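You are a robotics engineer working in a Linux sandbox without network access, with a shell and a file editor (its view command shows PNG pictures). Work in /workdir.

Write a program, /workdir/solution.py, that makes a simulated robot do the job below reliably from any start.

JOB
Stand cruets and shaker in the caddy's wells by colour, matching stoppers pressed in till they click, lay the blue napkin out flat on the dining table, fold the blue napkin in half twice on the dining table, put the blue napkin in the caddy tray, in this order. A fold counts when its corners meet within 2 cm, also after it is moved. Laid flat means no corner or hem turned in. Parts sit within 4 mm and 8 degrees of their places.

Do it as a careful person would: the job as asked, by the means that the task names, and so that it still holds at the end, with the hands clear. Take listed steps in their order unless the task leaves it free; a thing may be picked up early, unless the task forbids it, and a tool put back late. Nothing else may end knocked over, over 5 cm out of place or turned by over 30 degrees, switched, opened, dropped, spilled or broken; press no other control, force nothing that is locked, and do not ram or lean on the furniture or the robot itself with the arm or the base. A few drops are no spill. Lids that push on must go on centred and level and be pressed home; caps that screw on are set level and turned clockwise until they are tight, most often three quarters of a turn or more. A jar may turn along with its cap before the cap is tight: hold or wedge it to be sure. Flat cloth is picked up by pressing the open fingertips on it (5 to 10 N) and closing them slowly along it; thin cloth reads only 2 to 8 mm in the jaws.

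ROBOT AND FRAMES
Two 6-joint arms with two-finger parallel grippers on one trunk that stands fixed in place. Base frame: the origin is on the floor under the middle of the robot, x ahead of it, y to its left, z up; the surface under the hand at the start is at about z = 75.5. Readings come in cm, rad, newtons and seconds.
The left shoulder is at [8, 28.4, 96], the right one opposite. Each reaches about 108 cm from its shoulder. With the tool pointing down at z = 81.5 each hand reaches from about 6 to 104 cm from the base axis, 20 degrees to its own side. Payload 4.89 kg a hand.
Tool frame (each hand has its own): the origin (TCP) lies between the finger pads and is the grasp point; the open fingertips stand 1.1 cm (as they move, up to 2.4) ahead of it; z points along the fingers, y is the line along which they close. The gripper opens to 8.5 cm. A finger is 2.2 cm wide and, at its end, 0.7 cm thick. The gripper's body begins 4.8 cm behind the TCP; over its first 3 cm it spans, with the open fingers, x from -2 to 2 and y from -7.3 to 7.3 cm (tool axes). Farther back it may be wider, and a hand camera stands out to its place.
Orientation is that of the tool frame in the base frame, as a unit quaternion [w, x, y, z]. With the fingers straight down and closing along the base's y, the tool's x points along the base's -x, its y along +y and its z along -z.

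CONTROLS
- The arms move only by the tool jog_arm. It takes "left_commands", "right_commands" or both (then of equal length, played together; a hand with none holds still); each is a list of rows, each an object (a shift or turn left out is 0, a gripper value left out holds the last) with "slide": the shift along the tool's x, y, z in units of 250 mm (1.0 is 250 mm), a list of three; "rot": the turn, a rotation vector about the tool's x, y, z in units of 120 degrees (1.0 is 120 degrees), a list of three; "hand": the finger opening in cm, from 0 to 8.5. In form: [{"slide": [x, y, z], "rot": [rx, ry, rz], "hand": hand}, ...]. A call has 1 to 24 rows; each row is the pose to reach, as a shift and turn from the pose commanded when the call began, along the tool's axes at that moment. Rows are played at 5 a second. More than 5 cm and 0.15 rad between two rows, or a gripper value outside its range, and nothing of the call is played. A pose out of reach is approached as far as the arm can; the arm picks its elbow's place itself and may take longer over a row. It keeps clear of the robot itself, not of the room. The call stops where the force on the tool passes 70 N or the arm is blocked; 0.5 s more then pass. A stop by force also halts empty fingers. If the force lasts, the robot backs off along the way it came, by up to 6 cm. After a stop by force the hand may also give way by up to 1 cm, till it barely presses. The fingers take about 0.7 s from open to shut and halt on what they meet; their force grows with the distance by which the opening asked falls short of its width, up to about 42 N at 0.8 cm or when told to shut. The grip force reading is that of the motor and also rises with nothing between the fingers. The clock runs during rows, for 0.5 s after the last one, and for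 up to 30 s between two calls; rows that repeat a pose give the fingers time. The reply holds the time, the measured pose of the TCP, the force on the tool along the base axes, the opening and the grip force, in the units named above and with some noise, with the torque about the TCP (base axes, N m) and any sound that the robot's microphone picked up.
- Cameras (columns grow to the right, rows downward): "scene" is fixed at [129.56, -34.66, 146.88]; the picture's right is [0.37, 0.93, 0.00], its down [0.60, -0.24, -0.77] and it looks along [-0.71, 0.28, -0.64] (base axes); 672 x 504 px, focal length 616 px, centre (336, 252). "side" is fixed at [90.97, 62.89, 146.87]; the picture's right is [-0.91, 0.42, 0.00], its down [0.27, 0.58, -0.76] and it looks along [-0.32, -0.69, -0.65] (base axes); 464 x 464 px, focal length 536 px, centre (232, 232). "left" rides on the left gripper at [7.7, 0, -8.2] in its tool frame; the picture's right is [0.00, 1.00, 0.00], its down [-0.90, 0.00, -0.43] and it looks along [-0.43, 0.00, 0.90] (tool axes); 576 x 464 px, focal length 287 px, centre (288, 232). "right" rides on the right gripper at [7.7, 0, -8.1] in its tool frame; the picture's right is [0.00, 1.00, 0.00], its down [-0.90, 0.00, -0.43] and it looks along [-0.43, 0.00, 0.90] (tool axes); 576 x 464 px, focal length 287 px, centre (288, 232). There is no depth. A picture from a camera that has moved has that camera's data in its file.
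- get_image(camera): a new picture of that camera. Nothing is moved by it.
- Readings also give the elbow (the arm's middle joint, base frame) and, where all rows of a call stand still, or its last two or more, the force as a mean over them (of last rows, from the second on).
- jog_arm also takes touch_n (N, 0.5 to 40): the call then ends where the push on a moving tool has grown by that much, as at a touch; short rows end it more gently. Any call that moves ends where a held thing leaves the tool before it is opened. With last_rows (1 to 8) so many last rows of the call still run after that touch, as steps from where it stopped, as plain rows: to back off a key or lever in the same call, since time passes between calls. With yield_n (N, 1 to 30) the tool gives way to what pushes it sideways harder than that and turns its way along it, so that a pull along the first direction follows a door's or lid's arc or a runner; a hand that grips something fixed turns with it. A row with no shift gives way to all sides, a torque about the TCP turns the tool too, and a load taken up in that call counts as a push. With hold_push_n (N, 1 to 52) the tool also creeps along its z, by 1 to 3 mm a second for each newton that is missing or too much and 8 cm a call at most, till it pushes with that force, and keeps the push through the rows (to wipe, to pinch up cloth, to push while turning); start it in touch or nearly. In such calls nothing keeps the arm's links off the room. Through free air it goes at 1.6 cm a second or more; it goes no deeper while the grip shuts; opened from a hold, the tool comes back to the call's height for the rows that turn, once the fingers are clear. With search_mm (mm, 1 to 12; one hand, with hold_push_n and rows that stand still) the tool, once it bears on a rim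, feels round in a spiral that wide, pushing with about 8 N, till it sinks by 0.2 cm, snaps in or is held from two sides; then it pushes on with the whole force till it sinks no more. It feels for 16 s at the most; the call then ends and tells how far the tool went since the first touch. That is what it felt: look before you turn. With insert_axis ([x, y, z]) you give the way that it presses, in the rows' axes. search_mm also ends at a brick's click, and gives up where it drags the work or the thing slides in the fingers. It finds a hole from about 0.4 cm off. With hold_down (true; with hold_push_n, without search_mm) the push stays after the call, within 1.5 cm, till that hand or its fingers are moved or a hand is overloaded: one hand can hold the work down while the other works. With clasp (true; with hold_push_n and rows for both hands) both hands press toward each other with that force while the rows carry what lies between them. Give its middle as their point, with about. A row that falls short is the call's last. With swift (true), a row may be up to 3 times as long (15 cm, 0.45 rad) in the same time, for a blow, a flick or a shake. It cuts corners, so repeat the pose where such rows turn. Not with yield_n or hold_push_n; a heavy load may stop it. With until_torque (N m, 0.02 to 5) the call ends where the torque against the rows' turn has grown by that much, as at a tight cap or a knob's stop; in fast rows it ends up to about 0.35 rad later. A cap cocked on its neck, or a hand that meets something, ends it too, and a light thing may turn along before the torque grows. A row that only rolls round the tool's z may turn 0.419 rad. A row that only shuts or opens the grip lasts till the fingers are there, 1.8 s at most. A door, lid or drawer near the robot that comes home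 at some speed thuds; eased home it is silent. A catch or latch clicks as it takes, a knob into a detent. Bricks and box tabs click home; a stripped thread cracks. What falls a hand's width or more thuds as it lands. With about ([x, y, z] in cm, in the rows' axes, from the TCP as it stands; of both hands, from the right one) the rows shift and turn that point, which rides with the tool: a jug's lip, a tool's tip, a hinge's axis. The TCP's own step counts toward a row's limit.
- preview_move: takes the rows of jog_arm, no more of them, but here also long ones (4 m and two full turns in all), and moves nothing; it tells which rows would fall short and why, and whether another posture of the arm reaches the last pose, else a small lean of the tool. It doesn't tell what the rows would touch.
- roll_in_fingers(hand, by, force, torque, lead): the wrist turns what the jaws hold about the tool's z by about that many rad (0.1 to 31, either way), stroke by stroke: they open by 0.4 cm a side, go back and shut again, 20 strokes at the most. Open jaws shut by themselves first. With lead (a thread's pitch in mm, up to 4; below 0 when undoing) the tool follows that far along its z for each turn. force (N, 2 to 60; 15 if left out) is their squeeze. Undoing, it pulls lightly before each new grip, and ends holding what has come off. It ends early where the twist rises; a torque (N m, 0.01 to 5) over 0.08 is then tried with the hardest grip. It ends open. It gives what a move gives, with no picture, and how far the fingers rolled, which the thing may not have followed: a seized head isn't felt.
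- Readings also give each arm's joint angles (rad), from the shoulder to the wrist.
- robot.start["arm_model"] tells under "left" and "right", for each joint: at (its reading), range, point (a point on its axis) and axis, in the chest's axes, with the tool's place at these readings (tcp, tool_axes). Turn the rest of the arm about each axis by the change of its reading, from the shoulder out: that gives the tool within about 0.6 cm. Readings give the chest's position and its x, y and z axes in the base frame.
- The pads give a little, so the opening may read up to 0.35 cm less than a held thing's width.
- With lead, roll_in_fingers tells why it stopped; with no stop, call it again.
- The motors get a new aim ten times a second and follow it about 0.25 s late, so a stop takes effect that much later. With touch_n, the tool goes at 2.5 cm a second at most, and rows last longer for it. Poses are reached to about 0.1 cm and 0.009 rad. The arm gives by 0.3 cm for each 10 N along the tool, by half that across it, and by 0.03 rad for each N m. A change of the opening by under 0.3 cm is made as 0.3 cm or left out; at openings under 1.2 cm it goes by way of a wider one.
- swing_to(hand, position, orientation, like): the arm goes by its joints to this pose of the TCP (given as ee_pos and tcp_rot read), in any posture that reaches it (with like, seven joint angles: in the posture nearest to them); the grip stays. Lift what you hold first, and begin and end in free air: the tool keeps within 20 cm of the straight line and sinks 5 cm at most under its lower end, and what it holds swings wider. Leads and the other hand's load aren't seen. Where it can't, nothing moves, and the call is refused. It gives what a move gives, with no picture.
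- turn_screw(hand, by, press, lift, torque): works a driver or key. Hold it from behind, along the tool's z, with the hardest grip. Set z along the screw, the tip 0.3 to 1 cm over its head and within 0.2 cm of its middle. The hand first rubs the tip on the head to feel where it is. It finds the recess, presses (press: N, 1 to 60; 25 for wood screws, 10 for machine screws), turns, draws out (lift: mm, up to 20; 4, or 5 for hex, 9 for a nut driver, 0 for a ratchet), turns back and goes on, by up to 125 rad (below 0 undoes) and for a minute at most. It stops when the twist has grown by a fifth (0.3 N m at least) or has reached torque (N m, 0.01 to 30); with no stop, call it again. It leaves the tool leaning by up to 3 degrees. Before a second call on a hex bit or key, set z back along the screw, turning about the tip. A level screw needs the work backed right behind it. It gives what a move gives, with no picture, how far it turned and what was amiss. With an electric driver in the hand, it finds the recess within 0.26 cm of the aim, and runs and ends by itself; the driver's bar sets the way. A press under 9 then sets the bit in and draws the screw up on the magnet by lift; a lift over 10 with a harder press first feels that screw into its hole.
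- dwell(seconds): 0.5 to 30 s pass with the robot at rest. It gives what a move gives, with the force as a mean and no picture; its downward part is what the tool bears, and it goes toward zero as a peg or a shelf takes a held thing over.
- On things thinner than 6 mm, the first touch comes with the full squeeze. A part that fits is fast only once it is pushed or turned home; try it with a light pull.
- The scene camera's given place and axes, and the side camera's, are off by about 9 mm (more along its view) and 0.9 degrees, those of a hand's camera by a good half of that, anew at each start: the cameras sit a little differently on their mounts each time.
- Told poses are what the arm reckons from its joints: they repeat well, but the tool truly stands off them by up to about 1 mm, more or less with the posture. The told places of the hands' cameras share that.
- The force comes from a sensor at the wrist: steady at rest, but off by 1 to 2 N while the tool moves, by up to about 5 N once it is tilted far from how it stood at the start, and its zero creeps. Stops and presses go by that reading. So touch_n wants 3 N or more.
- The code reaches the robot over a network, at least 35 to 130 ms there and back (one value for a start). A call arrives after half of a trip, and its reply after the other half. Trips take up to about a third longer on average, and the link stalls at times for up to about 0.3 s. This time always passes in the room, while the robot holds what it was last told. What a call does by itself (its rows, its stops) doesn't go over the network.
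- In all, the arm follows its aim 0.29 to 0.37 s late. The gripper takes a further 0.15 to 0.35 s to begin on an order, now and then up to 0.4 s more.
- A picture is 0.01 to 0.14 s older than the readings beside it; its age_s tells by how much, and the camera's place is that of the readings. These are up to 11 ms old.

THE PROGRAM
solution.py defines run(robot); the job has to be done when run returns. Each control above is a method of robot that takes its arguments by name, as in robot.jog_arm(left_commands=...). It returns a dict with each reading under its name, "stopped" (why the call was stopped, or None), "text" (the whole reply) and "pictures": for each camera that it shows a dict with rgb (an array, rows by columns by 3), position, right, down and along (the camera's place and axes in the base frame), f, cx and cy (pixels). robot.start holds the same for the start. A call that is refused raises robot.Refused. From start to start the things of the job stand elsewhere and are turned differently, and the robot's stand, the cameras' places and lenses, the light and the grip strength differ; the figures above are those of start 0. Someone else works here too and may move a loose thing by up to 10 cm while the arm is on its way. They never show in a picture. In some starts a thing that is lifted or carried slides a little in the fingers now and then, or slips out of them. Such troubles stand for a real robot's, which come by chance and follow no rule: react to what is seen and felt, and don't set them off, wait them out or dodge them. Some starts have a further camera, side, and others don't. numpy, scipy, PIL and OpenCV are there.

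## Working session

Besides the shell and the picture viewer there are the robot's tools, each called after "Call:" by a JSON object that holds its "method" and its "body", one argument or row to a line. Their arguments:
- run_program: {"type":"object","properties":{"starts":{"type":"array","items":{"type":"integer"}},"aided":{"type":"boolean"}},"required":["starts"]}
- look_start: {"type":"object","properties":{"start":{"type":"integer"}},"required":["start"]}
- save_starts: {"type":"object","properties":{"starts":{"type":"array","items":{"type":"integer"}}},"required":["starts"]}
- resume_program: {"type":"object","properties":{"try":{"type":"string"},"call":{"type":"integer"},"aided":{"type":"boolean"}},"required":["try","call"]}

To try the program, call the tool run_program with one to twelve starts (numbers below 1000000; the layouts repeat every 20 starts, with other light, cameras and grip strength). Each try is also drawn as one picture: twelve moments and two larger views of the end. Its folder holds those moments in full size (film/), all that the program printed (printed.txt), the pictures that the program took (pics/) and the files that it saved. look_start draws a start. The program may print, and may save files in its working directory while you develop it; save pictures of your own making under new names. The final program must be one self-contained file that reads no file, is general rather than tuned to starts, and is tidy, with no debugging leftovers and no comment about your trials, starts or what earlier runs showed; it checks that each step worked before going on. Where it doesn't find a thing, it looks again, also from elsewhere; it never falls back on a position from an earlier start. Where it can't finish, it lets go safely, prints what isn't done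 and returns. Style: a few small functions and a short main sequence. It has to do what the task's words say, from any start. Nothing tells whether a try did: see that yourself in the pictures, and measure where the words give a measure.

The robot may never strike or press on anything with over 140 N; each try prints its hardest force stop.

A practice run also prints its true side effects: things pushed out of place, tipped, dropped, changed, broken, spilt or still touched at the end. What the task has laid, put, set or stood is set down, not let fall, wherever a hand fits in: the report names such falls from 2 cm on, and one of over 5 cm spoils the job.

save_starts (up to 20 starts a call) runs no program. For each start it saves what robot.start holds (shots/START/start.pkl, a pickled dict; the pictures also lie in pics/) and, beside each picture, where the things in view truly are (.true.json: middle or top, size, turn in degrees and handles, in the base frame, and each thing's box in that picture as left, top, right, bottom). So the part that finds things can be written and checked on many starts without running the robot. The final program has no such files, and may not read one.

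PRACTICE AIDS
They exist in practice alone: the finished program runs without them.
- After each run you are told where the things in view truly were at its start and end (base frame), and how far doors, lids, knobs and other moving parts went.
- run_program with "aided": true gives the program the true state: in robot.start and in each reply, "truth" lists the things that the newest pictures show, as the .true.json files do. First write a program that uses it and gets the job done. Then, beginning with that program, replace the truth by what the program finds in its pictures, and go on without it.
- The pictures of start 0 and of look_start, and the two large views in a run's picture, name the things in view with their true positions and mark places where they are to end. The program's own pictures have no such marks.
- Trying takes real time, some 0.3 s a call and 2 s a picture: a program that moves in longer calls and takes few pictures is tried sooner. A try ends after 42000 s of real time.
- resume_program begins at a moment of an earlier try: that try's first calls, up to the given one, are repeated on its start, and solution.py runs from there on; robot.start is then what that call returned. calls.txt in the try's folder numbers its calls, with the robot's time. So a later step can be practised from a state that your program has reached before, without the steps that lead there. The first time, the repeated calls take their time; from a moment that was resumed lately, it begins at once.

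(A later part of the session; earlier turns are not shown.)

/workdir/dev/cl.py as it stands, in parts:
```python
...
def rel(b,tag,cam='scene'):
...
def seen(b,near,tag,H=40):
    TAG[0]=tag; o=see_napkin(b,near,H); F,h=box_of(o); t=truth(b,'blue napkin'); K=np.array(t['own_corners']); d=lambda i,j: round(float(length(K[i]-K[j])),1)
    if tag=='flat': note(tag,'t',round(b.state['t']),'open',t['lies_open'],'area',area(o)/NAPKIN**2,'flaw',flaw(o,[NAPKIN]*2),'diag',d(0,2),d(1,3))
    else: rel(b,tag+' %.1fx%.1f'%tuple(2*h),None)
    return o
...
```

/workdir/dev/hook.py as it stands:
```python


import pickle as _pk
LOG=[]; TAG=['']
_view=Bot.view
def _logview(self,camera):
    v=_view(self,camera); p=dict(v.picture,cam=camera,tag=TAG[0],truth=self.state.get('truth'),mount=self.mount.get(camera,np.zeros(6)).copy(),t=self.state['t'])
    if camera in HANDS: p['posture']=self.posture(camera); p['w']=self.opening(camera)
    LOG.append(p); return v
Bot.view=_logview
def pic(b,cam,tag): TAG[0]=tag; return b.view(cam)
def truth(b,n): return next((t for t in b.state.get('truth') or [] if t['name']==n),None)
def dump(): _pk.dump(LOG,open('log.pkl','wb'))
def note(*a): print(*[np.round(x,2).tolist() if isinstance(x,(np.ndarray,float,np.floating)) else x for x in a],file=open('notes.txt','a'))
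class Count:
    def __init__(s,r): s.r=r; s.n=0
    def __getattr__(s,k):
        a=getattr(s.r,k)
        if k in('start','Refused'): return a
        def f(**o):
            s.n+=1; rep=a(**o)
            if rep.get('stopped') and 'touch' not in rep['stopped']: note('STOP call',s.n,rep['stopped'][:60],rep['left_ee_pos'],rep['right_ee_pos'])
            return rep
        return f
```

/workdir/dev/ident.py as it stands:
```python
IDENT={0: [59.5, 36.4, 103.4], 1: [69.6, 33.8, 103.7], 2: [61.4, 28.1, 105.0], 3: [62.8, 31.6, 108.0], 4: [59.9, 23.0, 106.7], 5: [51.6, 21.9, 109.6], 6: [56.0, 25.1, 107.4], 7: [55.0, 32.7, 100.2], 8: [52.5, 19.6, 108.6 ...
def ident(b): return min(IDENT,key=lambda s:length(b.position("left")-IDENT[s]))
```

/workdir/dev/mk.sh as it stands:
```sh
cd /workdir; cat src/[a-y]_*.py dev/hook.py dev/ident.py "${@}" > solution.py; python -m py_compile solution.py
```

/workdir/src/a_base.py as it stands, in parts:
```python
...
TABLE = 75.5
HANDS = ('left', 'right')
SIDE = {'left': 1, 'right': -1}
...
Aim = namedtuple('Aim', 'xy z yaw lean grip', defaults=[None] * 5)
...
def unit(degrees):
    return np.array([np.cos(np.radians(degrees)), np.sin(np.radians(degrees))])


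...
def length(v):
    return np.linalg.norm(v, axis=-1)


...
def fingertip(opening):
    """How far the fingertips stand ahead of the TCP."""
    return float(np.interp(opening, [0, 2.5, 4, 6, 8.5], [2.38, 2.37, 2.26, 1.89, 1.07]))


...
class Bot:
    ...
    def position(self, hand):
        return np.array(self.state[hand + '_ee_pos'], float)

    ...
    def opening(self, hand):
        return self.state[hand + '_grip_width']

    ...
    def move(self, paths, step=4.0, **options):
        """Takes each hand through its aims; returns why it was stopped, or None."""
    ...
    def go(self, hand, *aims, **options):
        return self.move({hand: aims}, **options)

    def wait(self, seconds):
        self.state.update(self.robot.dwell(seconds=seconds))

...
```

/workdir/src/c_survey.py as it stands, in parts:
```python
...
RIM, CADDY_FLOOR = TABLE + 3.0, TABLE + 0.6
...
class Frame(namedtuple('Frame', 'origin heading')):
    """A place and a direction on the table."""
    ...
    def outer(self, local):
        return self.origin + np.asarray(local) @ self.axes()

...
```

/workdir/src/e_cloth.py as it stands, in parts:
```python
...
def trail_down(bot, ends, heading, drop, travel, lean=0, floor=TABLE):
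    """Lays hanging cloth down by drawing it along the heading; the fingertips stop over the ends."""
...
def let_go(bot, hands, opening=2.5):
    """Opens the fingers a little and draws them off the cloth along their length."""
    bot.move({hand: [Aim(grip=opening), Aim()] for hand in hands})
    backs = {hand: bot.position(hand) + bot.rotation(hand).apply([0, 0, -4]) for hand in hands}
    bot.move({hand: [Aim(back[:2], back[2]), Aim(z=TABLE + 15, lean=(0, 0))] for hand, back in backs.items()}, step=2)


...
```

```bash
cd /workdir; for s in 0 2 3 4; do echo == $s; grep -v '^flat\|gather\|^edge\|^e ' runs/032_start$s/notes.txt; done; cd dev; python sh.py 032 right:nip2#0,right:hang2,right:down2,quarter,right:nip2#1,scene:hang3,right:down3,moved 230 16
```

```text
== 0
STOP call 15 stopped in row 14 (right hand): the force on the tool change [62.12, 26.75, 93.29] [41.69, -16.51, 76.3]
STOP call 24 stopped in row 8 (left hand): the force on the tool changed  [66.87, 9.68, 77.84] [75.0, -6.22, 80.06]
STOP call 25 stopped in row 8 (right hand): the force on the tool changed [66.78, 9.73, 77.88] [75.03, -6.17, 77.85]
STOP call 31 stopped in row 14 (left hand): the force on the tool changed [50.81, 7.95, 108.64] [50.81, -16.95, 108.66]
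STOP call 42 stopped in row 7 (left hand): the force on the tool changed  [49.79, 5.75, 77.99] [76.75, -17.55, 79.98]
STOP call 43 stopped in row 7 (right hand): the force on the tool changed [49.79, 5.75, 78.01] [76.77, -17.5, 78.01]
STOP call 47 stopped in row 7 (left hand): the force on the tool changed  [75.95, 9.28, 77.96] [51.22, -20.34, 80.03]
STOP call 48 stopped in row 7 (right hand): the force on the tool changed [75.94, 9.28, 77.97] [51.24, -20.35, 78.0]
STOP call 55 stopped in row 7 (left hand): the force on the tool changed  [63.01, 6.74, 77.84] [64.64, -18.46, 79.98]
STOP call 56 stopped in row 8 (right hand): the force on the tool changed [63.01, 6.74, 77.85] [64.69, -18.44, 77.85]
  hang AD(0.4 0.3) BC(0.4 0.0) 0.2 0.2
call 60 42.39 [62.5, -4.5] Frame(origin=array([ 62.9, -36. ]), heading=0.0)
[[-0.69, -19.5, -0.2], [-0.79, 10.3, -0.4], [0.11, 10.3, -1.1], [-0.49, -19.0, -0.4]]
  laid AD(-0.2 0.5) BC(-0.9 -0.0) 0.2 2.49
nip 0.2 [6.3, -0.8, 4.3] [[-0.99, -19.0, -0.5], [-0.79, 10.0, 2.0], [1.31, 10.1, 0.1], [-0.69, -18.5, -0.8]]
  pinch2 AD(-0.3 0.5) BC(-2.1 0.1) 0.2 0.2
  hang2 A(-5.6 -7.2) B(6.9 6.8) C(5.6 7.0) D(-6.0 -6.8) MAX 18.9 0.2 0.17
  down2 A(-0.6 -0.0) B(0.0 0.1) C(2.1 -1.2) D(-0.1 0.5) MAX 3.4 0.2 0.2
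[[-1.29, -18.4, -0.3], [-0.69, -18.3, 2.6], [1.41, -19.6, 0.9], [-0.79, -17.9, -0.8]]
  rel2 A(-1.0 0.6) B(0.6 -1.2) C(1.6 -0.7) D(-0.6 1.0) MAX 3.8 0.2 1.29
[[-1.29, -18.4, -0.1], [0.31, -20.2, 0.1], [1.31, -19.7, 1.9], [-0.89, -18.0, -0.7]]
  quarter 15.7x15.5 A(-1.0 0.6) B(0.6 -1.2) C(1.6 -0.7) D(-0.6 1.0) MAX 3.8 top 77.4
nip 0.45 [2.7, -0.6, 7.5] [[-0.89, -18.3, 1.8], [0.21, -20.2, 0.8], [-0.39, -19.7, 1.3], [-0.69, -17.8, 1.5]]
  nip3 A(-0.4 0.7) B(0.8 -1.2) C(0.1 -0.7) D(-0.1 1.2) MAX 2.7 8.48 0.45
  hang3 A(0.4 0.7) B(-1.1 -1.3) C(-0.2 -0.7) D(0.2 1.2) MAX 2.8 8.48 0.31
  moved 17.0x16.6 A(-0.9 0.7) B(0.6 -1.2) C(1.0 -0.7) D(-0.6 1.0) MAX 2.9 top 80.0
== 2
STOP call 15 stopped in row 15 (right hand): the force on the tool change [73.41, 27.91, 93.32] [51.71, -16.5, 76.31]
STOP call 24 stopped in row 7 (left hand): the force on the tool changed  [76.87, 9.83, 77.97] [85.34, -6.18, 80.07]
STOP call 25 stopped in row 8 (right hand): the force on the tool changed [76.87, 9.83, 77.98] [85.38, -6.18, 77.87]
STOP call 31 stopped in row 14 (right hand): the force on the tool change [60.84, 7.48, 108.75] [60.84, -16.77, 108.73]
STOP call 42 stopped in row 8 (left hand): the force on the tool changed  [58.56, 4.87, 78.1] [86.77, -18.25, 80.03]
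STOP call 43 stopped in row 7 (right hand): the force on the tool changed [58.57, 4.87, 78.1] [86.8, -18.23, 78.01]
STOP call 47 stopped in row 7 (left hand): the force on the tool changed  [84.52, 6.6, 78.11] [60.42, -21.34, 80.06]
STOP call 48 stopped in row 7 (right hand): the force on the tool changed [84.52, 6.6, 78.12] [60.42, -21.32, 78.01]
STOP call 55 stopped in row 8 (left hand): the force on the tool changed  [58.11, 5.26, 78.1] [86.89, -18.49, 79.86]
STOP call 56 stopped in row 7 (right hand): the force on the tool changed [58.11, 5.26, 78.1] [86.91, -18.49, 77.99]
STOP call 63 stopped in row 8 (left hand): the force on the tool changed  [71.78, 5.88, 77.95] [73.89, -19.23, 79.97]
STOP call 64 stopped in row 8 (right hand): the force on the tool changed [71.79, 5.88, 77.96] [73.89, -19.24, 77.89]
  hang AD(0.3 0.4) BC(-0.1 0.3) 0.19 0.24
call 68 52.41 [72.5, -4.5] Frame(origin=array([ 72.9, -36. ]), heading=0.0)
[[-0.71, -19.5, -0.1], [-0.81, 10.3, 0.4], [-0.71, 10.7, -0.2], [-0.61, -19.0, -0.6]]
  laid AD(-0.1 0.5) BC(-0.1 0.4) 0.19 2.53
nip 0.19 [2.6, -0.1, -2.0] [[-0.71, -19.5, -0.1], [-0.71, 10.0, 1.8], [-0.51, 10.6, 1.5], [-0.61, -19.0, -0.6]]
  pinch2 AD(-0.1 0.5) BC(-0.2 0.6) 0.19 0.19
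  hang2 A(-7.6 -7.3) B(7.7 6.7) C(8.0 6.7) D(-8.1 -6.7) MAX 21.1 0.19 0.19
  down2 A(-0.3 0.2) B(0.1 -0.2) C(0.4 -1.3) D(-0.1 0.9) MAX 3.7 0.19 0.24
[[-1.01, -18.1, 0.0], [-0.61, -18.6, 2.5], [-0.31, -19.7, 2.2], [-0.81, -17.5, -0.7]]
  rel2 A(-0.6 0.9) B(0.5 -0.9) C(0.9 -2.9) D(-0.4 1.4) MAX 4.6 0.19 1.31
[[-1.01, -18.0, -0.1], [-0.01, -19.9, 0.1], [0.29, -21.9, 0.2], [-0.81, -17.5, -0.7]]
  quarter 15.8x16.0 A(-0.6 0.9) B(0.4 -0.9) C(0.7 -2.9) D(-0.4 1.4) MAX 4.6 top 77.9
nip 0.35 [2.2, 0.5, 5.8] [[-0.71, -17.9, 1.9], [-0.31, -20.0, 0.7], [-0.01, -22.4, 0.4], [-0.71, -17.3, 1.8]]
  nip3 A(-0.2 1.1) B(0.2 -1.1) C(0.5 -3.4) D(-0.2 1.6) MAX 5.3 8.51 0.35
  hang3 A(0.7 1.1) B(-0.5 -1.1) C(-1.0 -3.4) D(0.5 1.6) MAX 5.2 8.51 0.32
  moved 16.7x16.5 A(-0.5 1.0) B(0.5 -1.0) C(0.8 -3.1) D(-0.5 1.7) MAX 5.0 top 78.8
== 3
STOP call 15 stopped in row 14 (right hand): the force on the tool change [63.55, 28.08, 93.27] [41.7, -16.47, 76.25]
STOP call 24 stopped in row 8 (left hand): the force on the tool changed  [66.75, 9.85, 78.29] [75.24, -6.25, 80.0]
STOP call 25 stopped in row 8 (right hand): the force on the tool changed [66.72, 9.85, 78.34] [75.26, -6.23, 77.87]
STOP call 31 stopped in row 9 (left hand): the force on the tool changed  [50.82, 6.46, 108.78] [50.96, -15.51, 108.79]
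STOP call 42 stopped in row 8 (left hand): the force on the tool changed  [49.59, 6.26, 78.03] [76.68, -17.24, 80.05]
STOP call 43 stopped in row 7 (right hand): the force on the tool changed [49.59, 6.26, 78.04] [76.7, -17.21, 78.0]
STOP call 47 stopped in row 7 (left hand): the force on the tool changed  [74.85, 6.96, 78.08] [50.81, -20.15, 80.02]
STOP call 48 stopped in row 7 (right hand): the force on the tool changed [74.84, 6.97, 78.1] [50.83, -20.16, 78.02]
STOP call 55 stopped in row 7 (left hand): the force on the tool changed  [49.78, 7.39, 78.01] [76.82, -17.28, 80.01]
STOP call 56 stopped in row 7 (right hand): the force on the tool changed [49.78, 7.39, 78.03] [76.8, -17.28, 78.0]
STOP call 60 stopped in row 8 (left hand): the force on the tool changed  [76.66, 7.94, 78.04] [50.56, -19.51, 80.01]
STOP call 61 stopped in row 7 (right hand): the force on the tool changed [76.66, 7.95, 78.05] [50.58, -19.5, 78.03]
STOP call 68 stopped in row 8 (left hand): the force on the tool changed  [49.49, 8.08, 78.03] [77.39, -17.69, 79.95]
STOP call 69 stopped in row 7 (right hand): the force on the tool changed [49.49, 8.08, 78.04] [77.43, -17.7, 78.02]
STOP call 73 stopped in row 7 (left hand): the force on the tool changed  [77.09, 7.8, 78.07] [50.45, -19.24, 79.99]
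STOP call 74 stopped in row 7 (right hand): the force on the tool changed [77.1, 7.81, 78.08] [50.47, -19.23, 78.0]
STOP call 81 stopped in row 7 (left hand): the force on the tool changed  [64.05, 7.1, 77.91] [64.09, -17.35, 80.0]
STOP call 82 stopped in row 8 (right hand): the force on the tool changed [64.05, 7.11, 77.91] [64.13, -17.33, 77.88]
  hang AD(0.1 1.4) BC(4.8 -1.3) 0.2 0.2
call 86 42.4 [62.5, -4.5] Frame(origin=array([ 62.60047215, -36.64589754]), heading=-1.0)
[[-0.5, -18.6, -0.2], [-0.5, 10.9, 0.3], [8.2, 8.1, 1.5], [-0.5, -16.5, -0.3]]
  laid AD(0.0 2.1) BC(-8.7 -2.8) 0.2 2.48
nip 0.15 [1.2, -0.1, 1.0] [[-0.5, -18.6, -0.2], [-0.4, 10.8, 1.2], [8.1, 8.1, 1.2], [-0.5, -16.5, -0.3]]
  pinch2 AD(0.0 2.1) BC(-8.5 -2.7) 0.2 0.15
  hang2 A(-1.2 -8.2) B(9.5 6.1) C(1.2 15.3) D(-1.3 -6.1) MAX 26.3 0.2 0.15
  down2 A(0.0 -1.0) B(0.0 -1.0) C(13.9 10.3) D(0.0 1.0) MAX 18.1 0.2 0.15
[[-0.5, -18.6, -0.1], [-0.5, -18.6, 2.0], [13.4, -7.3, 2.6], [-0.5, -16.6, -0.3]]
  rel2 A(-0.3 -1.0) B(0.3 -1.7) C(13.5 10.4) D(-0.4 1.0) MAX 18.1 0.2 1.24
[[-0.4, -18.6, 0.0], [-0.1, -19.3, 0.1], [13.6, -7.5, 2.5], [-0.5, -16.6, -0.2]]
  quarter 15.8x16.9 A(-0.1 -1.0) B(0.1 -1.7) C(13.9 10.1) D(-0.2 1.0) MAX 18.2 top 79.1
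nip 0.24 [1.9, -0.1, 4.9] [[-0.6, -18.6, 0.1], [-0.3, -19.3, 0.2], [13.2, -7.2, 2.6], [-0.7, -16.4, -0.1]]
  nip3 A(-0.2 -1.1) B(0.1 -1.8) C(13.6 10.3) D(-0.2 1.1) MAX 18.3 8.48 0.24
  hang3 A(1.8 -0.5) B(-1.7 -1.9) C(-12.2 10.7) D(1.7 0.5) MAX 19.4 8.48 0.24
  moved 17.9x16.8 A(-2.7 -1.5) B(0.5 -3.4) C(10.5 6.2) D(-0.5 1.5) MAX 15.4 top 79.9
== 4
STOP call 15 stopped in row 15 (right hand): the force on the tool change [63.96, 28.17, 93.25] [41.8, -16.63, 76.27]
STOP call 24 stopped in row 7 (left hand): the force on the tool changed  [66.95, 9.8, 77.88] [75.22, -6.27, 80.04]
STOP call 25 stopped in row 8 (right hand): the force on the tool changed [66.87, 9.85, 77.9] [75.27, -6.25, 77.9]
STOP call 31 stopped in row 11 (left hand): the force on the tool changed [50.84, 7.04, 108.75] [50.9, -16.13, 108.72]
STOP call 42 stopped in row 8 (left hand): the force on the tool changed  [51.07, 7.04, 78.01] [76.8, -17.57, 80.02]
STOP call 43 stopped in row 7 (right hand): the force on the tool changed [51.07, 7.04, 78.02] [76.84, -17.56, 78.06]
STOP call 47 stopped in row 7 (left hand): the force on the tool changed  [76.96, 8.92, 78.0] [51.85, -19.62, 80.03]
STOP call 48 stopped in row 7 (right hand): the force on the tool changed [76.96, 8.92, 78.0] [51.87, -19.6, 78.05]
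STOP call 55 stopped in row 8 (left hand): the force on the tool changed  [64.07, 7.34, 77.87] [64.14, -17.65, 79.98]
STOP call 56 stopped in row 8 (right hand): the force on the tool changed [64.07, 7.34, 77.87] [64.19, -17.66, 77.92]
  hang AD(0.1 0.5) BC(0.0 0.2) 0.2 0.2
call 60 42.5 [62.5, -4.5] Frame(origin=array([ 62.70188844, -36.79181156]), heading=-2.0)
[[-0.7, -19.6, -0.2], [-0.9, 10.0, 0.2], [-0.8, 10.4, 0.1], [-0.6, -19.0, -0.2]]
  laid AD(-0.1 0.6) BC(-0.1 0.4) 0.2 2.48
nip 0.2 [5.4, 1.1, 1.1] [[-0.7, -19.6, -0.2], [-0.8, 9.7, 1.8], [-0.4, 10.3, 1.2], [-0.6, -19.0, -0.2]]
  pinch2 AD(-0.1 0.6) BC(-0.4 0.6) 0.2 0.2
  hang2 A(-6.8 -7.5) B(6.8 6.8) C(6.9 6.9) D(-7.0 -6.8) MAX 20.0 0.2 0.2
  down2 A(-0.0 -0.3) B(-0.0 0.4) C(0.4 -0.8) D(0.1 0.4) MAX 2.4 0.2 0.2
[[-0.7, -19.2, 0.3], [-0.7, -18.5, 2.5], [-0.3, -19.6, 2.1], [-0.6, -18.5, 0.1]]
  rel2 A(-0.2 0.3) B(0.1 -0.4) C(0.4 -1.2) D(-0.1 1.1) MAX 2.4 0.2 1.33
[[-0.5, -19.2, 0.1], [-0.4, -19.8, 0.1], [-0.3, -20.7, -0.1], [-0.4, -18.5, 0.0]]
  quarter 15.6x15.5 A(-0.1 0.3) B(0.0 -0.3) C(0.1 -1.2) D(0.0 1.0) MAX 2.2 top 77.6
nip 0.33 [3.5, 1.5, 4.6] [[-1.0, -19.2, 0.6], [-1.0, -19.5, 0.5], [-1.1, -20.5, 0.3], [-0.8, -18.3, 0.2]]
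  nip3 A(0.0 0.2) B(0.0 -0.1) C(-0.1 -1.1) D(0.2 1.1) MAX 2.2 8.52 0.33
  hang3 A(0.4 0.1) B(-1.6 -1.6) C(0.1 -0.1) D(-0.2 0.9) MAX 4.8 8.52 0.29
  moved 15.9x15.9 A(-0.2 -0.5) B(2.9 0.5) C(0.0 -2.1) D(-0.0 0.5) MAX 3.9 top 78.3
```

View /workdir/dev/m0.png

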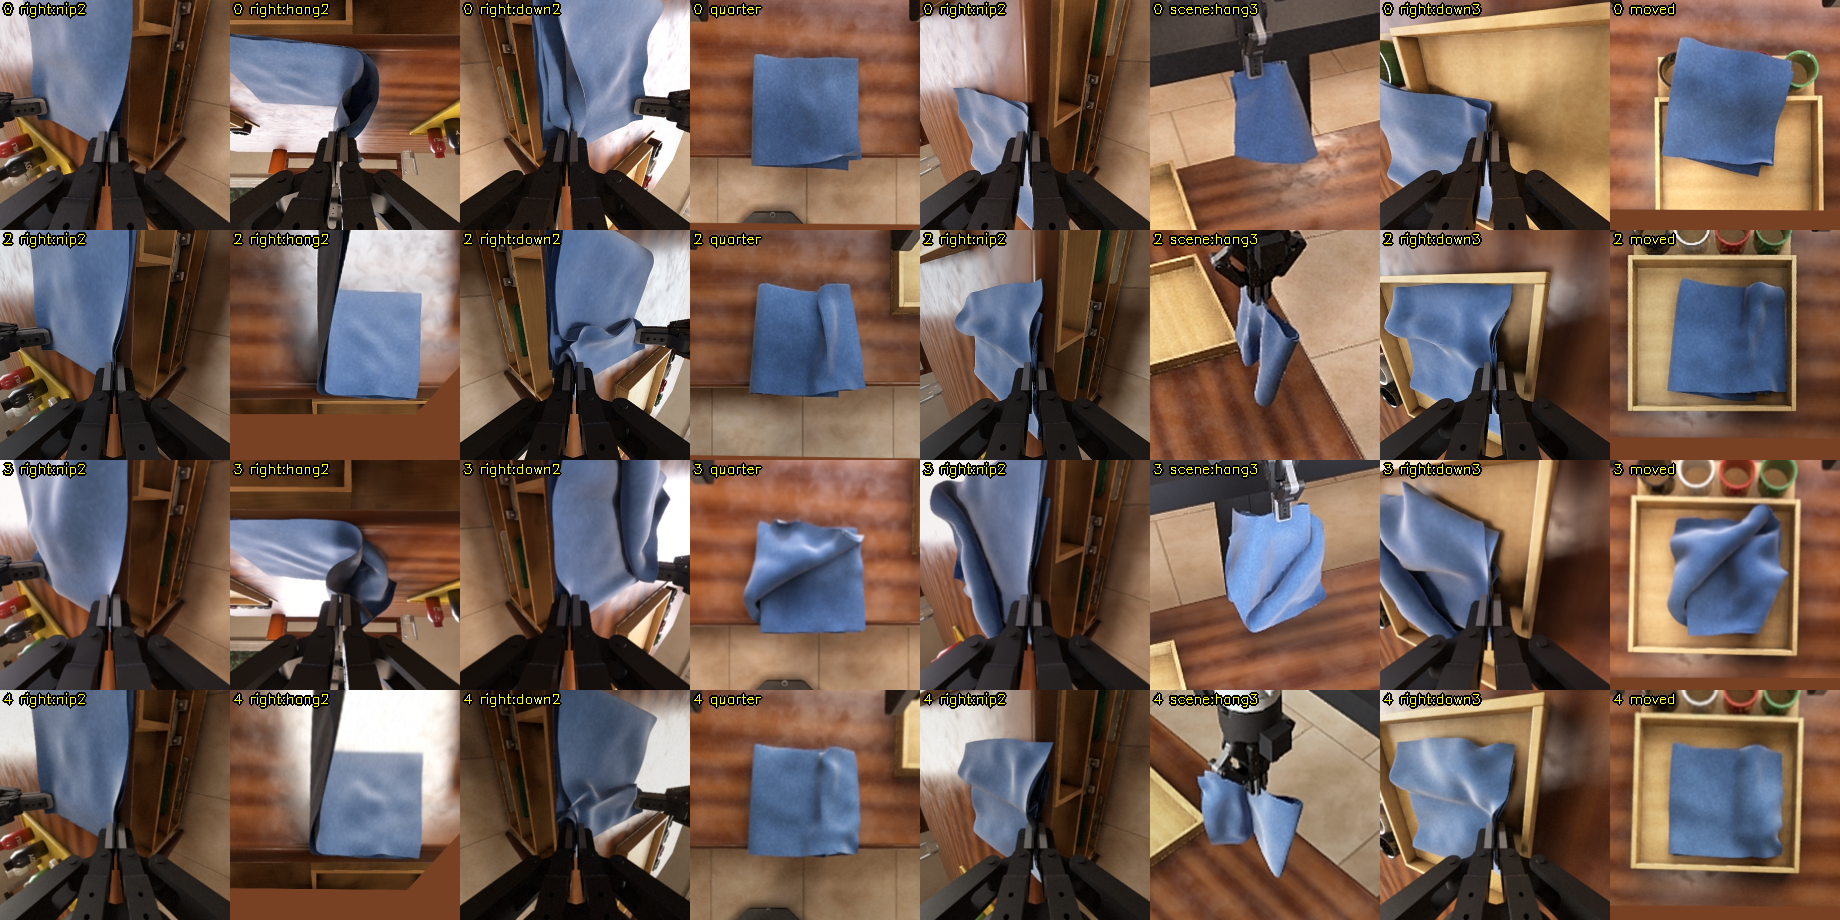

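```bash
cd /workdir; sed -i "s/'touch' not in rep\['stopped'\]/'changed' not in rep['stopped']/" dev/hook.py; cd dev; python sh.py 032_start2,032_start4 right:nip2#0,right:hang2,right:down2,scene:down2 450 14
```

```text
(no output)
```

View /workdir/dev/m0.png

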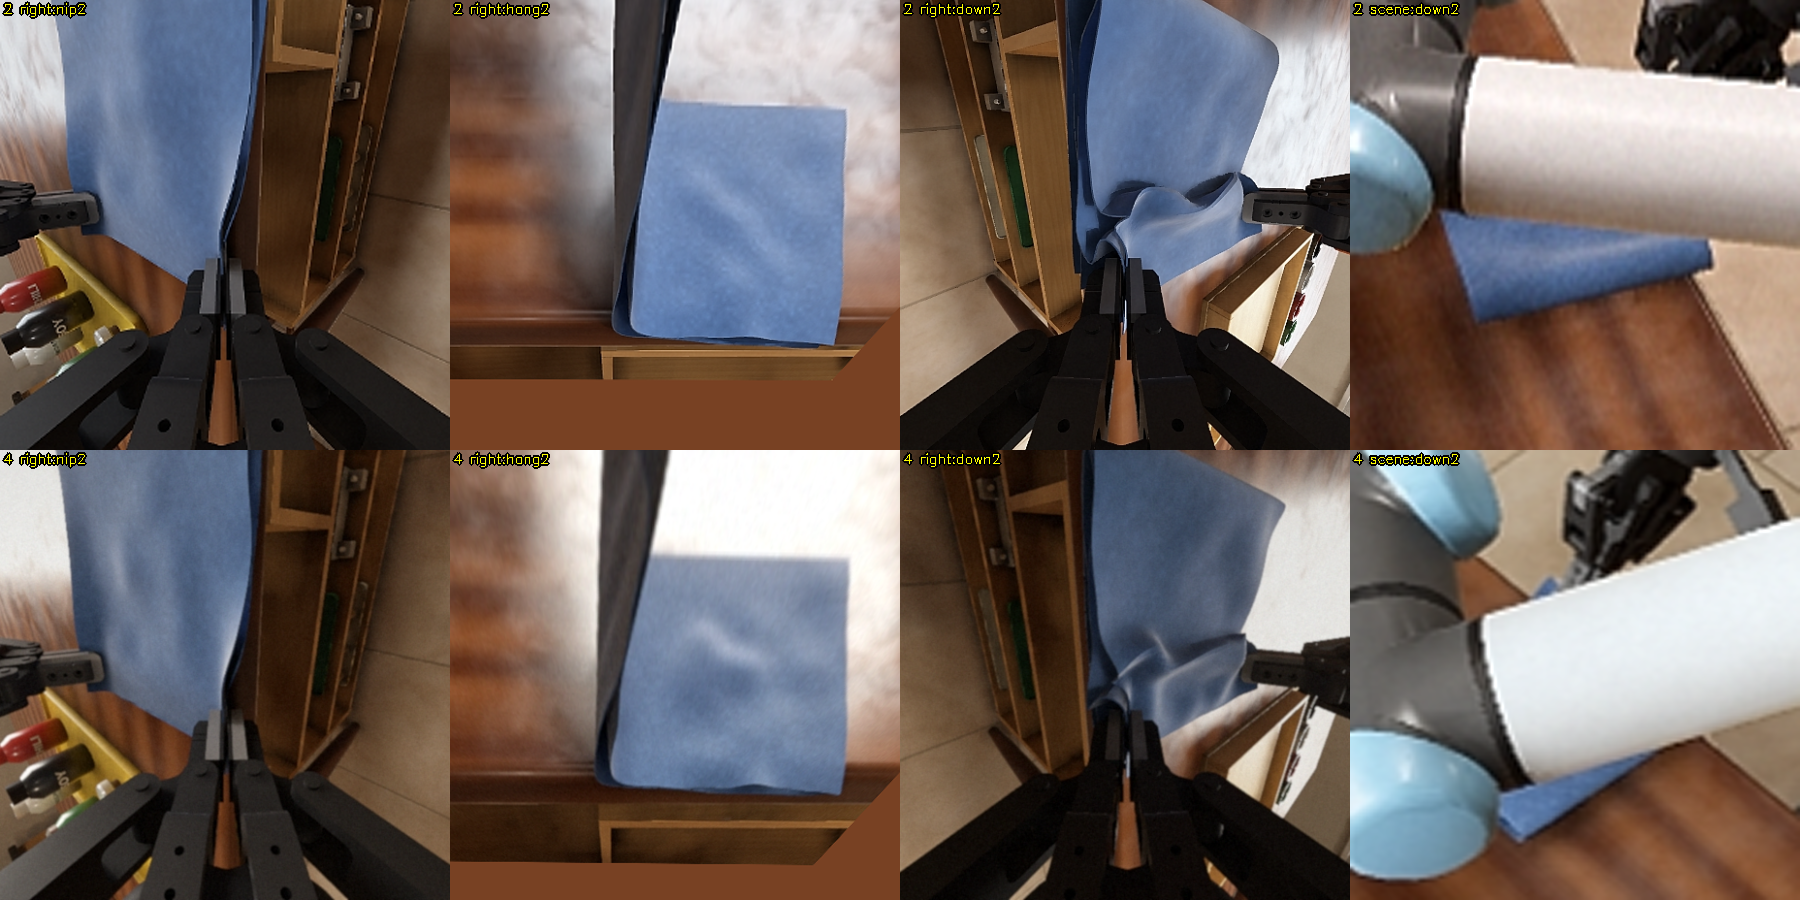

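```bash
cd /workdir; grep flat runs/032_start3/notes.txt; grep -h '^T' runs/029_start0/notes.txt runs/029_start8/notes.txt | cut -c1-100
cat > dev/e40.py <<'EOF'
def KK(b,e=0): b.wait(.5); return np.array(truth(b,'blue napkin')['own_corners'])-[e,0,TABLE]
def tipaim(tip,z,w,lean,heading=0,yaw=None):
    a,u=unit(lean); f=fingertip(w)
    return Aim(np.asarray(tip)+unit(heading)*(w/2*a-f*u),z+w/2*u+f*a,yaw,-lean*unit(heading),w)
def nip(b,h,ex,y,yaw,lean=42):
    T=lambda dx,dz,w:tipaim((ex+dx,y),TABLE+dz,w,lean,0,yaw)
    b.go(h,T(-5,8,7),T(-4,0,7),T(-3,-3.5,7),step=3); pic(b,h,'nip0')
    b.go(h,T(-.4,-3.5,7),T(-.3,-.5,7),T(.3,.45,7),step=.7); pic(b,h,'nip1')
    b.go(h,*[T(.3,.45,g) for g in (6.3,5.6,4.9,4.2,3.5,2.8,2.1,1.3,0,0)]); pic(b,h,'nip2'); note('nip',b.opening(h),KK(b,ex))
def job(b):
    pic(b,'scene','s'); cd=truth(b,'table caddy'); s=0 if abs(cd['yaw']+90)<1.5 and cd['centre'][0]<70 else 2 if cd['centre'][0]>70 else 4
    ex={0:42.39,2:52.41,4:42.5}[s]; site=np.array([ex+20,-4.5]); H,SR=VAR[s]; note(s,VAR[s])
    half=length(b.position('left')-b.position('right'))/2
    trail_down(b,{k:np.array([ex+12.8,site[1]+SIDE[k]*half]) for k in HANDS},0,12.7,17,30); let_go(b,['right']); K=KK(b); note(KK(b,ex))
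    yl,yr=K[1:3,1].mean(),K[[0,3],1].mean()
    nip(b,'right',ex,yl-2,90)
    P={h:b.position(h) for h in HANDS}; mid=(yl+yr)/2
    paths={h:[Aim((P[h][0]-SIDE[h]*.7*np.sin(np.pi*min(1,f/SR)),P[h][1]+2*f*(mid-P[h][1])),P[h][2]+np.interp(f,[0,.2,.4,.7,1],[0,.75*H,H,.75*H,.7]),SIDE[h]*(180*min(1,f/SR)-90),grip=0) for f in np.arange(1,11)/10] for h in HANDS}
    b.move({h:q[:4] for h,q in paths.items()},step=1.5); pic(b,'right','hang2')
    b.move({h:q[4:8] for h,q in paths.items()},step=1.5); pic(b,'right','late2')
    b.move({h:q[8:] for h,q in paths.items()},step=1.5); pic(b,'right','down2'); note('down',KK(b,ex))
    p=b.position('right'); b.go('right',Aim(p[:2],p[2]+.3,grip=1.3),Aim(),Aim(p[:2]-(5,0)),Aim(z=TABLE+15),step=1); rel(b,'rel2',None)
    let_go(b,['left']); note(KK(b,ex))
    o=seen(b,np.array([ex+5,site[1]-7]),'quarter',30)
    nip(b,'right',ex,KK(b)[:,1].mean()+3,90); rel(b,'nip3')
    p=b.position('right'); cd=truth(b,'table caddy'); caddy=Frame(np.array(cd['centre'][:2]),cd['yaw']+90); caddy=Frame(caddy.outer((-3.1,0)),caddy.heading)
    b.go('right',Aim(p[:2]+(2,0),p[2]+4),Aim(p[:2]+(9,0),p[2]+13),Aim(p[:2]+(12,0),p[2]+21,lean=(0,0)),step=2); rel(b,'hang3'); pic(b,'right','hang3')
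    end=caddy.outer((-6,-7.4+3))
    b.go('right',Aim(end+(13,0),yaw=90+caddy.heading),step=2.5)
    trail_down(b,{'right':end},180+caddy.heading,14,13,20,CADDY_FLOOR+.4); pic(b,'right','down3'); let_go(b,['right'],1.3); seen(b,caddy.origin,'moved',30); pic(b,'scene','end')
VAR={0:(6,.5),2:(7,.7),4:(7.5,1)}
EOF
sh dev/mk.sh dev/cl.py dev/e40.py; python dev/mock.py 0
```

```text
flat t 39 open 0.33 area 0.33 flaw 10.31 diag 21.5 19.2
flat t 85 open 0.92 area 0.92 flaw 1.97 diag 36.9 39.0
flat t 116 open 0.93 area 0.93 flaw 1.41 diag 39.1 39.6
flat t 146 open 0.97 area 0.97 flaw 1.15 diag 39.4 40.7
flat t 176 open 0.96 area 0.97 flaw 1.14 diag 39.4 40.5
T (6, 8.5, 3) top 3.7/3.7 low 3.3/3.6 lifted top 5.1/4.8 low 3.0/4.7 0.95 0.95
T (2, 6, 10) top 2.8/2.8 low 3.1/1.7 lifted top 5.2/4.6 low 5.6/3.3 0.45 0.25
T (6, 6, 6) top 1.6/1.1 low 1.4/0.1 lifted top 3.4/2.8 low 3.3/0.9 0.31 0.31
T (2, 8.5, 6) top 4.4/4.1 low 6.4/2.4 lifted top 5.0/5.9 low 8.4/4.2 0.48 0.36
T (2, 8.5, 10) top 4.3/4.6 low 3.8/3.9 lifted top 5.9/6.7 low 6.5/5.2 0.48 0.31
T (6, 8.5, 10) top 0.0/-0.0 low 0.0/-0.0 lifted top 0.0/-0.0 low 0.0/-0.0 0.0 0.0
T (2, 6, 3) top 0.1/2.3 low 4.9/3.0 lifted top 3.6/3.5 low 8.9/2.9 0.36 0.25
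T (2, 8.5, 3) top 4.7/4.7 low 2.7/3.7 lifted top 6.9/6.6 low 4.3/5.5 0.45 0.31
TROUBLE an arm did not get to where it was sent
T (6, 6, 6) top 2.3/2.5 low 1.7/2.4 lifted top 3.3/3.9 low 1.1/3.8 0.93 0.87
T (2, 8.5, 3) top 5.0/6.4 low 4.2/2.4 lifted top 7.1/9.0 low 6.4/3.6 0.28 0.28
TROUBLE an arm did not get to where it was sent
TROUBLE the napkin is not in view
mock ok 50 calls
```

Call:
{"method": "resume_program", "body": {
  "try": "032_start0",
  "call": 60,
  "aided": true
}}

```text
start 0: the program ran to its end; ended at 211 s after 49 calls; force stops 0; side effects: none; picture: runs/033_start0/film.png
truly, at the start (base frame, cm): table caddy middle [66.0, -36.0, 77.0], turned -90.0 degrees; soy cruet middle [63.3, 21.5, 80.0], turned -90.0 degrees; vinegar cruet middle [70.8, 30.5, 80.0], turned -90.0 degrees; chili cruet middle [70.8, 21.5, 80.0], turned -90.0 degrees; sesame shaker middle [63.3, 30.5, 79.2], turned -90.0 degrees; black stopper middle [55.8, 31.6, 77.0], turned -90.0 degrees; white stopper middle [55.8, 20.6, 77.0], turned -90.0 degrees; red stopper middle [55.8, 26.1, 77.0], turned -90.0 degrees; blue napkin middle [66.5, -2.9, 77.4], its own corners [[57.6, -9.1, 75.7], [60.0, -0.1, 75.6], [64.3, 11.3, 77.3], [77.2, -8.7, 75.6]], 33% lying open; dining table top [85.0, -5.0, 75.5], turned 90.0 degrees; caddy tray top [62.9, -36.0, 76.1], turned -90.0 degrees; yellow drying tray middle [62.8, 26.0, 76.0], turned -90.0 degrees
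truly, at the end (base frame, cm): table caddy middle [57.4, -39.4, 77.0], turned -89.0 degrees; soy cruet middle [63.3, 21.5, 80.0], turned -90.0 degrees; vinegar cruet middle [70.8, 30.5, 80.0], turned -90.0 degrees; chili cruet middle [70.8, 21.5, 80.0], turned -90.0 degrees; sesame shaker middle [63.3, 30.5, 79.2], turned -90.0 degrees; black stopper middle [55.8, 31.6, 77.0], turned -90.0 degrees; white stopper middle [55.8, 20.6, 77.0], turned -90.0 degrees; red stopper middle [55.8, 26.1, 77.0], turned -90.0 degrees; blue napkin middle [54.4, -41.9, 77.0], its own corners [[46.6, -47.0, 76.3], [47.5, -46.9, 76.6], [48.1, -46.8, 76.9], [46.7, -46.7, 76.2]], 20% lying open; dining table top [85.0, -5.0, 75.5], turned 90.0 degrees; caddy tray top [54.3, -39.4, 76.1], turned -89.0 degrees; yellow drying tray middle [62.8, 26.0, 76.0], turned -90.0 degrees
```

Call:
{"method": "resume_program", "body": {
  "try": "032_start2",
  "call": 68,
  "aided": true
}}

```text
start 2: the program ran to its end; ended at 240 s after 49 calls; force stops 0; side effects: none; picture: runs/034_start2/film.png
truly, at the start (base frame, cm): table caddy middle [76.0, -36.0, 77.0], turned -90.0 degrees; soy cruet middle [74.6, 22.7, 80.0], turned -91.0 degrees; vinegar cruet middle [82.2, 31.7, 80.0], turned -91.0 degrees; chili cruet middle [82.1, 22.7, 80.0], turned -91.0 degrees; sesame shaker middle [74.7, 31.7, 79.2], turned -91.0 degrees; black stopper middle [67.2, 32.8, 77.0], turned -91.0 degrees; white stopper middle [67.1, 21.8, 77.0], turned -91.0 degrees; red stopper middle [67.2, 27.3, 77.0], turned -91.0 degrees; blue napkin middle [76.5, -2.9, 77.4], its own corners [[67.6, -9.1, 75.7], [70.0, -0.1, 75.6], [74.3, 11.3, 77.3], [87.2, -8.7, 75.6]], 33% lying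 open; dining table top [95.0, -5.0, 75.5], turned 90.0 degrees; caddy tray top [72.9, -36.0, 76.1], turned -90.0 degrees; yellow drying tray middle [74.2, 27.2, 76.0], turned -91.0 degrees
truly, at the end (base frame, cm): table caddy middle [76.0, -36.0, 77.0], turned -90.0 degrees; soy cruet middle [74.6, 22.7, 80.0], turned -91.0 degrees; vinegar cruet middle [82.2, 31.7, 80.0], turned -91.0 degrees; chili cruet middle [82.1, 22.7, 80.0], turned -91.0 degrees; sesame shaker middle [74.7, 31.7, 79.2], turned -91.0 degrees; black stopper middle [67.2, 32.8, 77.0], turned -91.0 degrees; white stopper middle [67.1, 21.8, 77.0], turned -91.0 degrees; red stopper middle [67.2, 27.3, 77.0], turned -91.0 degrees; blue napkin middle [72.9, -37.6, 76.8], its own corners [[65.2, -43.2, 76.3], [66.0, -43.3, 76.4], [66.1, -43.9, 77.0], [65.1, -42.6, 76.2]], 23% lying open; dining table top [95.0, -5.0, 75.5], turned 90.0 degrees; caddy tray top [72.9, -36.0, 76.1], turned -90.0 degrees; yellow drying tray middle [74.2, 27.2, 76.0], turned -91.0 degrees
```

Call:
{"method": "resume_program", "body": {
  "try": "032_start4",
  "call": 60,
  "aided": true
}}

```text
start 4: the program ran to its end; ended at 225 s after 49 calls; force stops 0; side effects: none; picture: runs/035_start4/film.png
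truly, at the start (base frame, cm): table caddy middle [65.8, -36.9, 77.0], turned -92.0 degrees; soy cruet middle [65.0, 22.8, 80.0], turned -93.0 degrees; vinegar cruet middle [72.9, 31.5, 80.0], turned -93.0 degrees; chili cruet middle [72.5, 22.5, 80.0], turned -93.0 degrees; sesame shaker middle [65.4, 31.8, 79.2], turned -93.0 degrees; black stopper middle [57.9, 33.2, 77.0], turned -93.0 degrees; white stopper middle [57.4, 22.2, 77.0], turned -93.0 degrees; red stopper middle [57.7, 27.7, 77.0], turned -93.0 degrees; blue napkin middle [66.5, -2.9, 77.4], its own corners [[57.6, -9.1, 75.7], [60.0, -0.1, 75.6], [64.3, 11.3, 77.3], [77.2, -8.7, 75.6]], 33% lying open; dining table top [85.0, -5.0, 75.5], turned 90.0 degrees; caddy tray top [62.7, -36.8, 76.1], turned -92.0 degrees; yellow drying tray middle [64.7, 27.4, 76.0], turned -93.0 degrees
truly, at the end (base frame, cm): table caddy middle [65.8, -36.9, 77.0], turned -92.0 degrees; soy cruet middle [65.0, 22.8, 80.0], turned -93.0 degrees; vinegar cruet middle [72.9, 31.5, 80.0], turned -93.0 degrees; chili cruet middle [72.5, 22.5, 80.0], turned -93.0 degrees; sesame shaker middle [65.4, 31.8, 79.2], turned -93.0 degrees; black stopper middle [57.9, 33.2, 77.0], turned -93.0 degrees; white stopper middle [57.4, 22.2, 77.0], turned -93.0 degrees; red stopper middle [57.7, 27.7, 77.0], turned -93.0 degrees; blue napkin middle [62.4, -38.8, 76.9], its own corners [[54.6, -43.8, 76.2], [55.0, -43.7, 76.4], [55.1, -44.2, 76.8], [54.8, -43.2, 76.2]], 22% lying open; dining table top [85.0, -5.0, 75.5], turned 90.0 degrees; caddy tray top [62.7, -36.8, 76.1], turned -92.0 degrees; yellow drying tray middle [64.7, 27.4, 76.0], turned -93.0 degrees
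```

```bash
cd /workdir; cat runs/03[345]_*/notes.txt; cd dev; python sh.py 033,034,035 right:hang2,right:late2,right:down2,quarter,right:nip1#1,scene:hang3,right:down3,moved 230 13
```

```text
0 (6, 0.5)
[[-0.49, -19.5, -0.1], [-0.69, 10.3, 0.0], [-0.19, 10.3, -0.5], [-0.39, -19.1, -0.1]]
nip 0.2 [[-0.59, -19.4, -0.1], [-0.59, 10.0, 1.8], [0.61, 8.5, 0.0], [-0.39, -19.0, -0.2]]
down [[-0.59, -19.9, -0.1], [-0.59, -18.6, 2.3], [1.21, -16.5, 2.3], [-0.39, -19.5, -0.2]]
  rel2 A(-0.4 -0.4) B(0.2 -0.1) C(1.2 0.4) D(-0.2 0.1) MAX 2.1 0.2 1.32
[[-0.39, -20.1, 0.1], [0.21, -19.8, 0.4], [1.01, -19.3, 1.3], [-0.29, -19.7, 0.0]]
  quarter 15.5x15.0 A(-0.4 -0.4) B(0.2 -0.1) C(1.0 0.4) D(-0.2 0.1) MAX 2.0 top 76.9
nip 0.28 [[-0.29, -20.1, 1.1], [0.31, -19.7, 1.1], [0.61, -19.5, 1.0], [-0.29, -19.6, 0.8]]
  nip3 A(-0.3 -0.5) B(0.3 -0.1) C(0.6 0.1) D(-0.3 0.0) MAX 1.1 8.51 0.28
  hang3 A(0.3 -0.4) B(-0.1 0.0) C(-0.5 0.1) D(0.1 0.0) MAX 1.0 8.51 0.28
  moved 17.0x13.1 A(-0.5 -0.2) B(0.4 -0.1) C(1.0 0.0) D(-0.4 0.1) MAX 1.6 top 79.6
2 (7, 0.7)
[[-0.51, -19.5, -0.1], [-0.51, 10.3, 0.8], [-0.51, 10.7, 0.0], [-0.51, -19.0, -0.3]]
nip 0.19 [[-0.61, -19.4, -0.1], [-0.51, 10.1, 1.6], [-0.31, 10.7, 1.2], [-0.61, -19.0, -0.4]]
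down [[-0.61, -19.5, -0.1], [-0.61, -18.6, 2.2], [-0.31, -19.8, 1.9], [-0.61, -19.0, -0.3]]
  rel2 A(-0.3 -0.0) B(0.3 0.1) C(0.3 -0.8) D(-0.4 0.5) MAX 1.6 0.19 1.25
[[-0.11, -19.9, 0.1], [0.49, -19.8, 0.3], [0.49, -20.5, 0.7], [-0.21, -19.4, 0.0]]
  quarter 15.8x14.9 A(-0.3 -0.0) B(0.3 0.1) C(0.3 -0.6) D(-0.4 0.5) MAX 1.5 top 77.2
nip 0.32 [[-0.21, -19.8, 1.2], [0.09, -19.8, 0.9], [0.09, -20.5, 1.0], [-0.21, -19.2, 1.1]]
  nip3 A(-0.1 0.0) B(0.1 0.0) C(0.1 -0.7) D(-0.1 0.6) MAX 1.3 8.51 0.32
  hang3 A(0.2 0.1) B(-0.2 -0.1) C(-0.1 -0.6) D(0.3 0.6) MAX 1.4 8.51 0.29
  moved 16.2x13.9 A(-0.4 0.0) B(0.4 -0.0) C(0.5 -0.6) D(-0.5 0.6) MAX 1.8 top 79.0
4 (7.5, 1)
[[-0.6, -19.5, 0.0], [-0.6, 10.1, 0.5], [-0.5, 10.4, 0.3], [-0.5, -18.9, -0.2]]
nip 0.2 [[-0.6, -19.5, 0.0], [-0.7, 9.9, 1.7], [-0.3, 10.4, 1.2], [-0.5, -18.9, -0.2]]
down [[-0.6, -19.9, 0.1], [-0.7, -18.6, 2.3], [-0.3, -19.8, 2.0], [-0.5, -19.3, 0.0]]
  rel2 A(-0.2 -0.1) B(0.1 0.1) C(0.5 -0.5) D(-0.1 0.5) MAX 1.2 0.2 1.33
[[-0.6, -19.9, 0.1], [-0.2, -19.6, 0.2], [0.1, -20.2, 0.4], [-0.5, -19.2, 0.0]]
  quarter 15.2x14.6 A(-0.2 -0.1) B(0.1 0.1) C(0.5 -0.4) D(-0.1 0.6) MAX 1.2 top 77.2
nip 0.33 [[-0.4, -19.9, 1.2], [-0.2, -19.7, 1.1], [-0.2, -20.1, 1.3], [-0.2, -19.1, 1.0]]
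  nip3 A(-0.2 -0.1) B(0.0 0.1) C(0.0 -0.3) D(0.0 0.7) MAX 1.0 8.52 0.33
  hang3 A(0.3 -0.1) B(-0.1 0.1) C(0.0 -0.4) D(0.0 0.6) MAX 1.1 8.52 0.33
  moved 16.2x12.6 A(-0.3 -0.0) B(0.1 0.0) C(0.2 -0.5) D(-0.1 0.5) MAX 1.2 top 79.1
```

View /workdir/dev/m0.png

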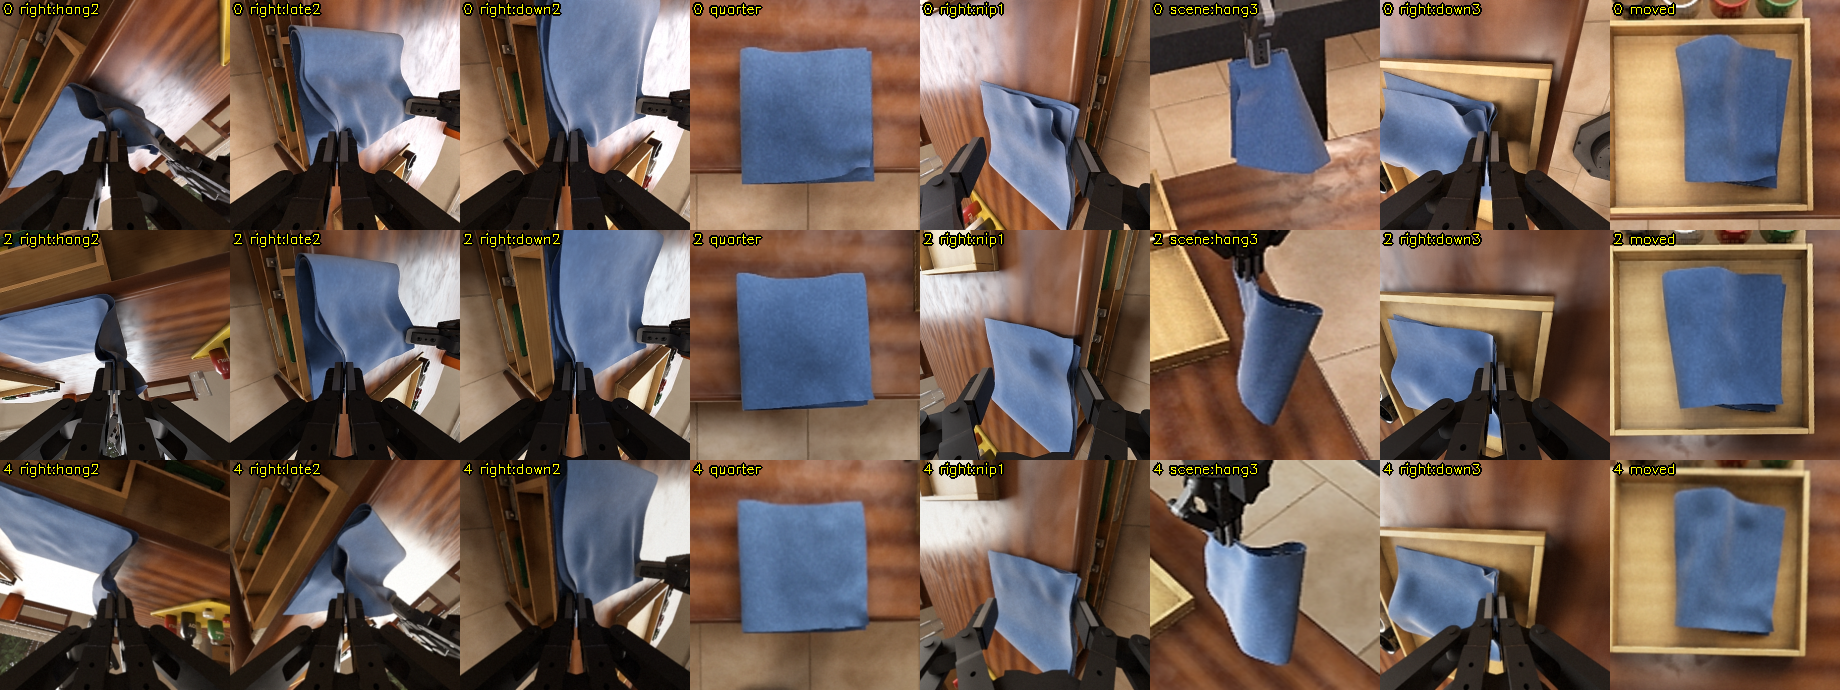

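```bash
cd /workdir/dev; python sh.py 030_start8,032_start3,028_start15,032_start2 flat#1,flat#2,flat#3,flat#4,flat#5 300 21
```

```text
(no output)
```

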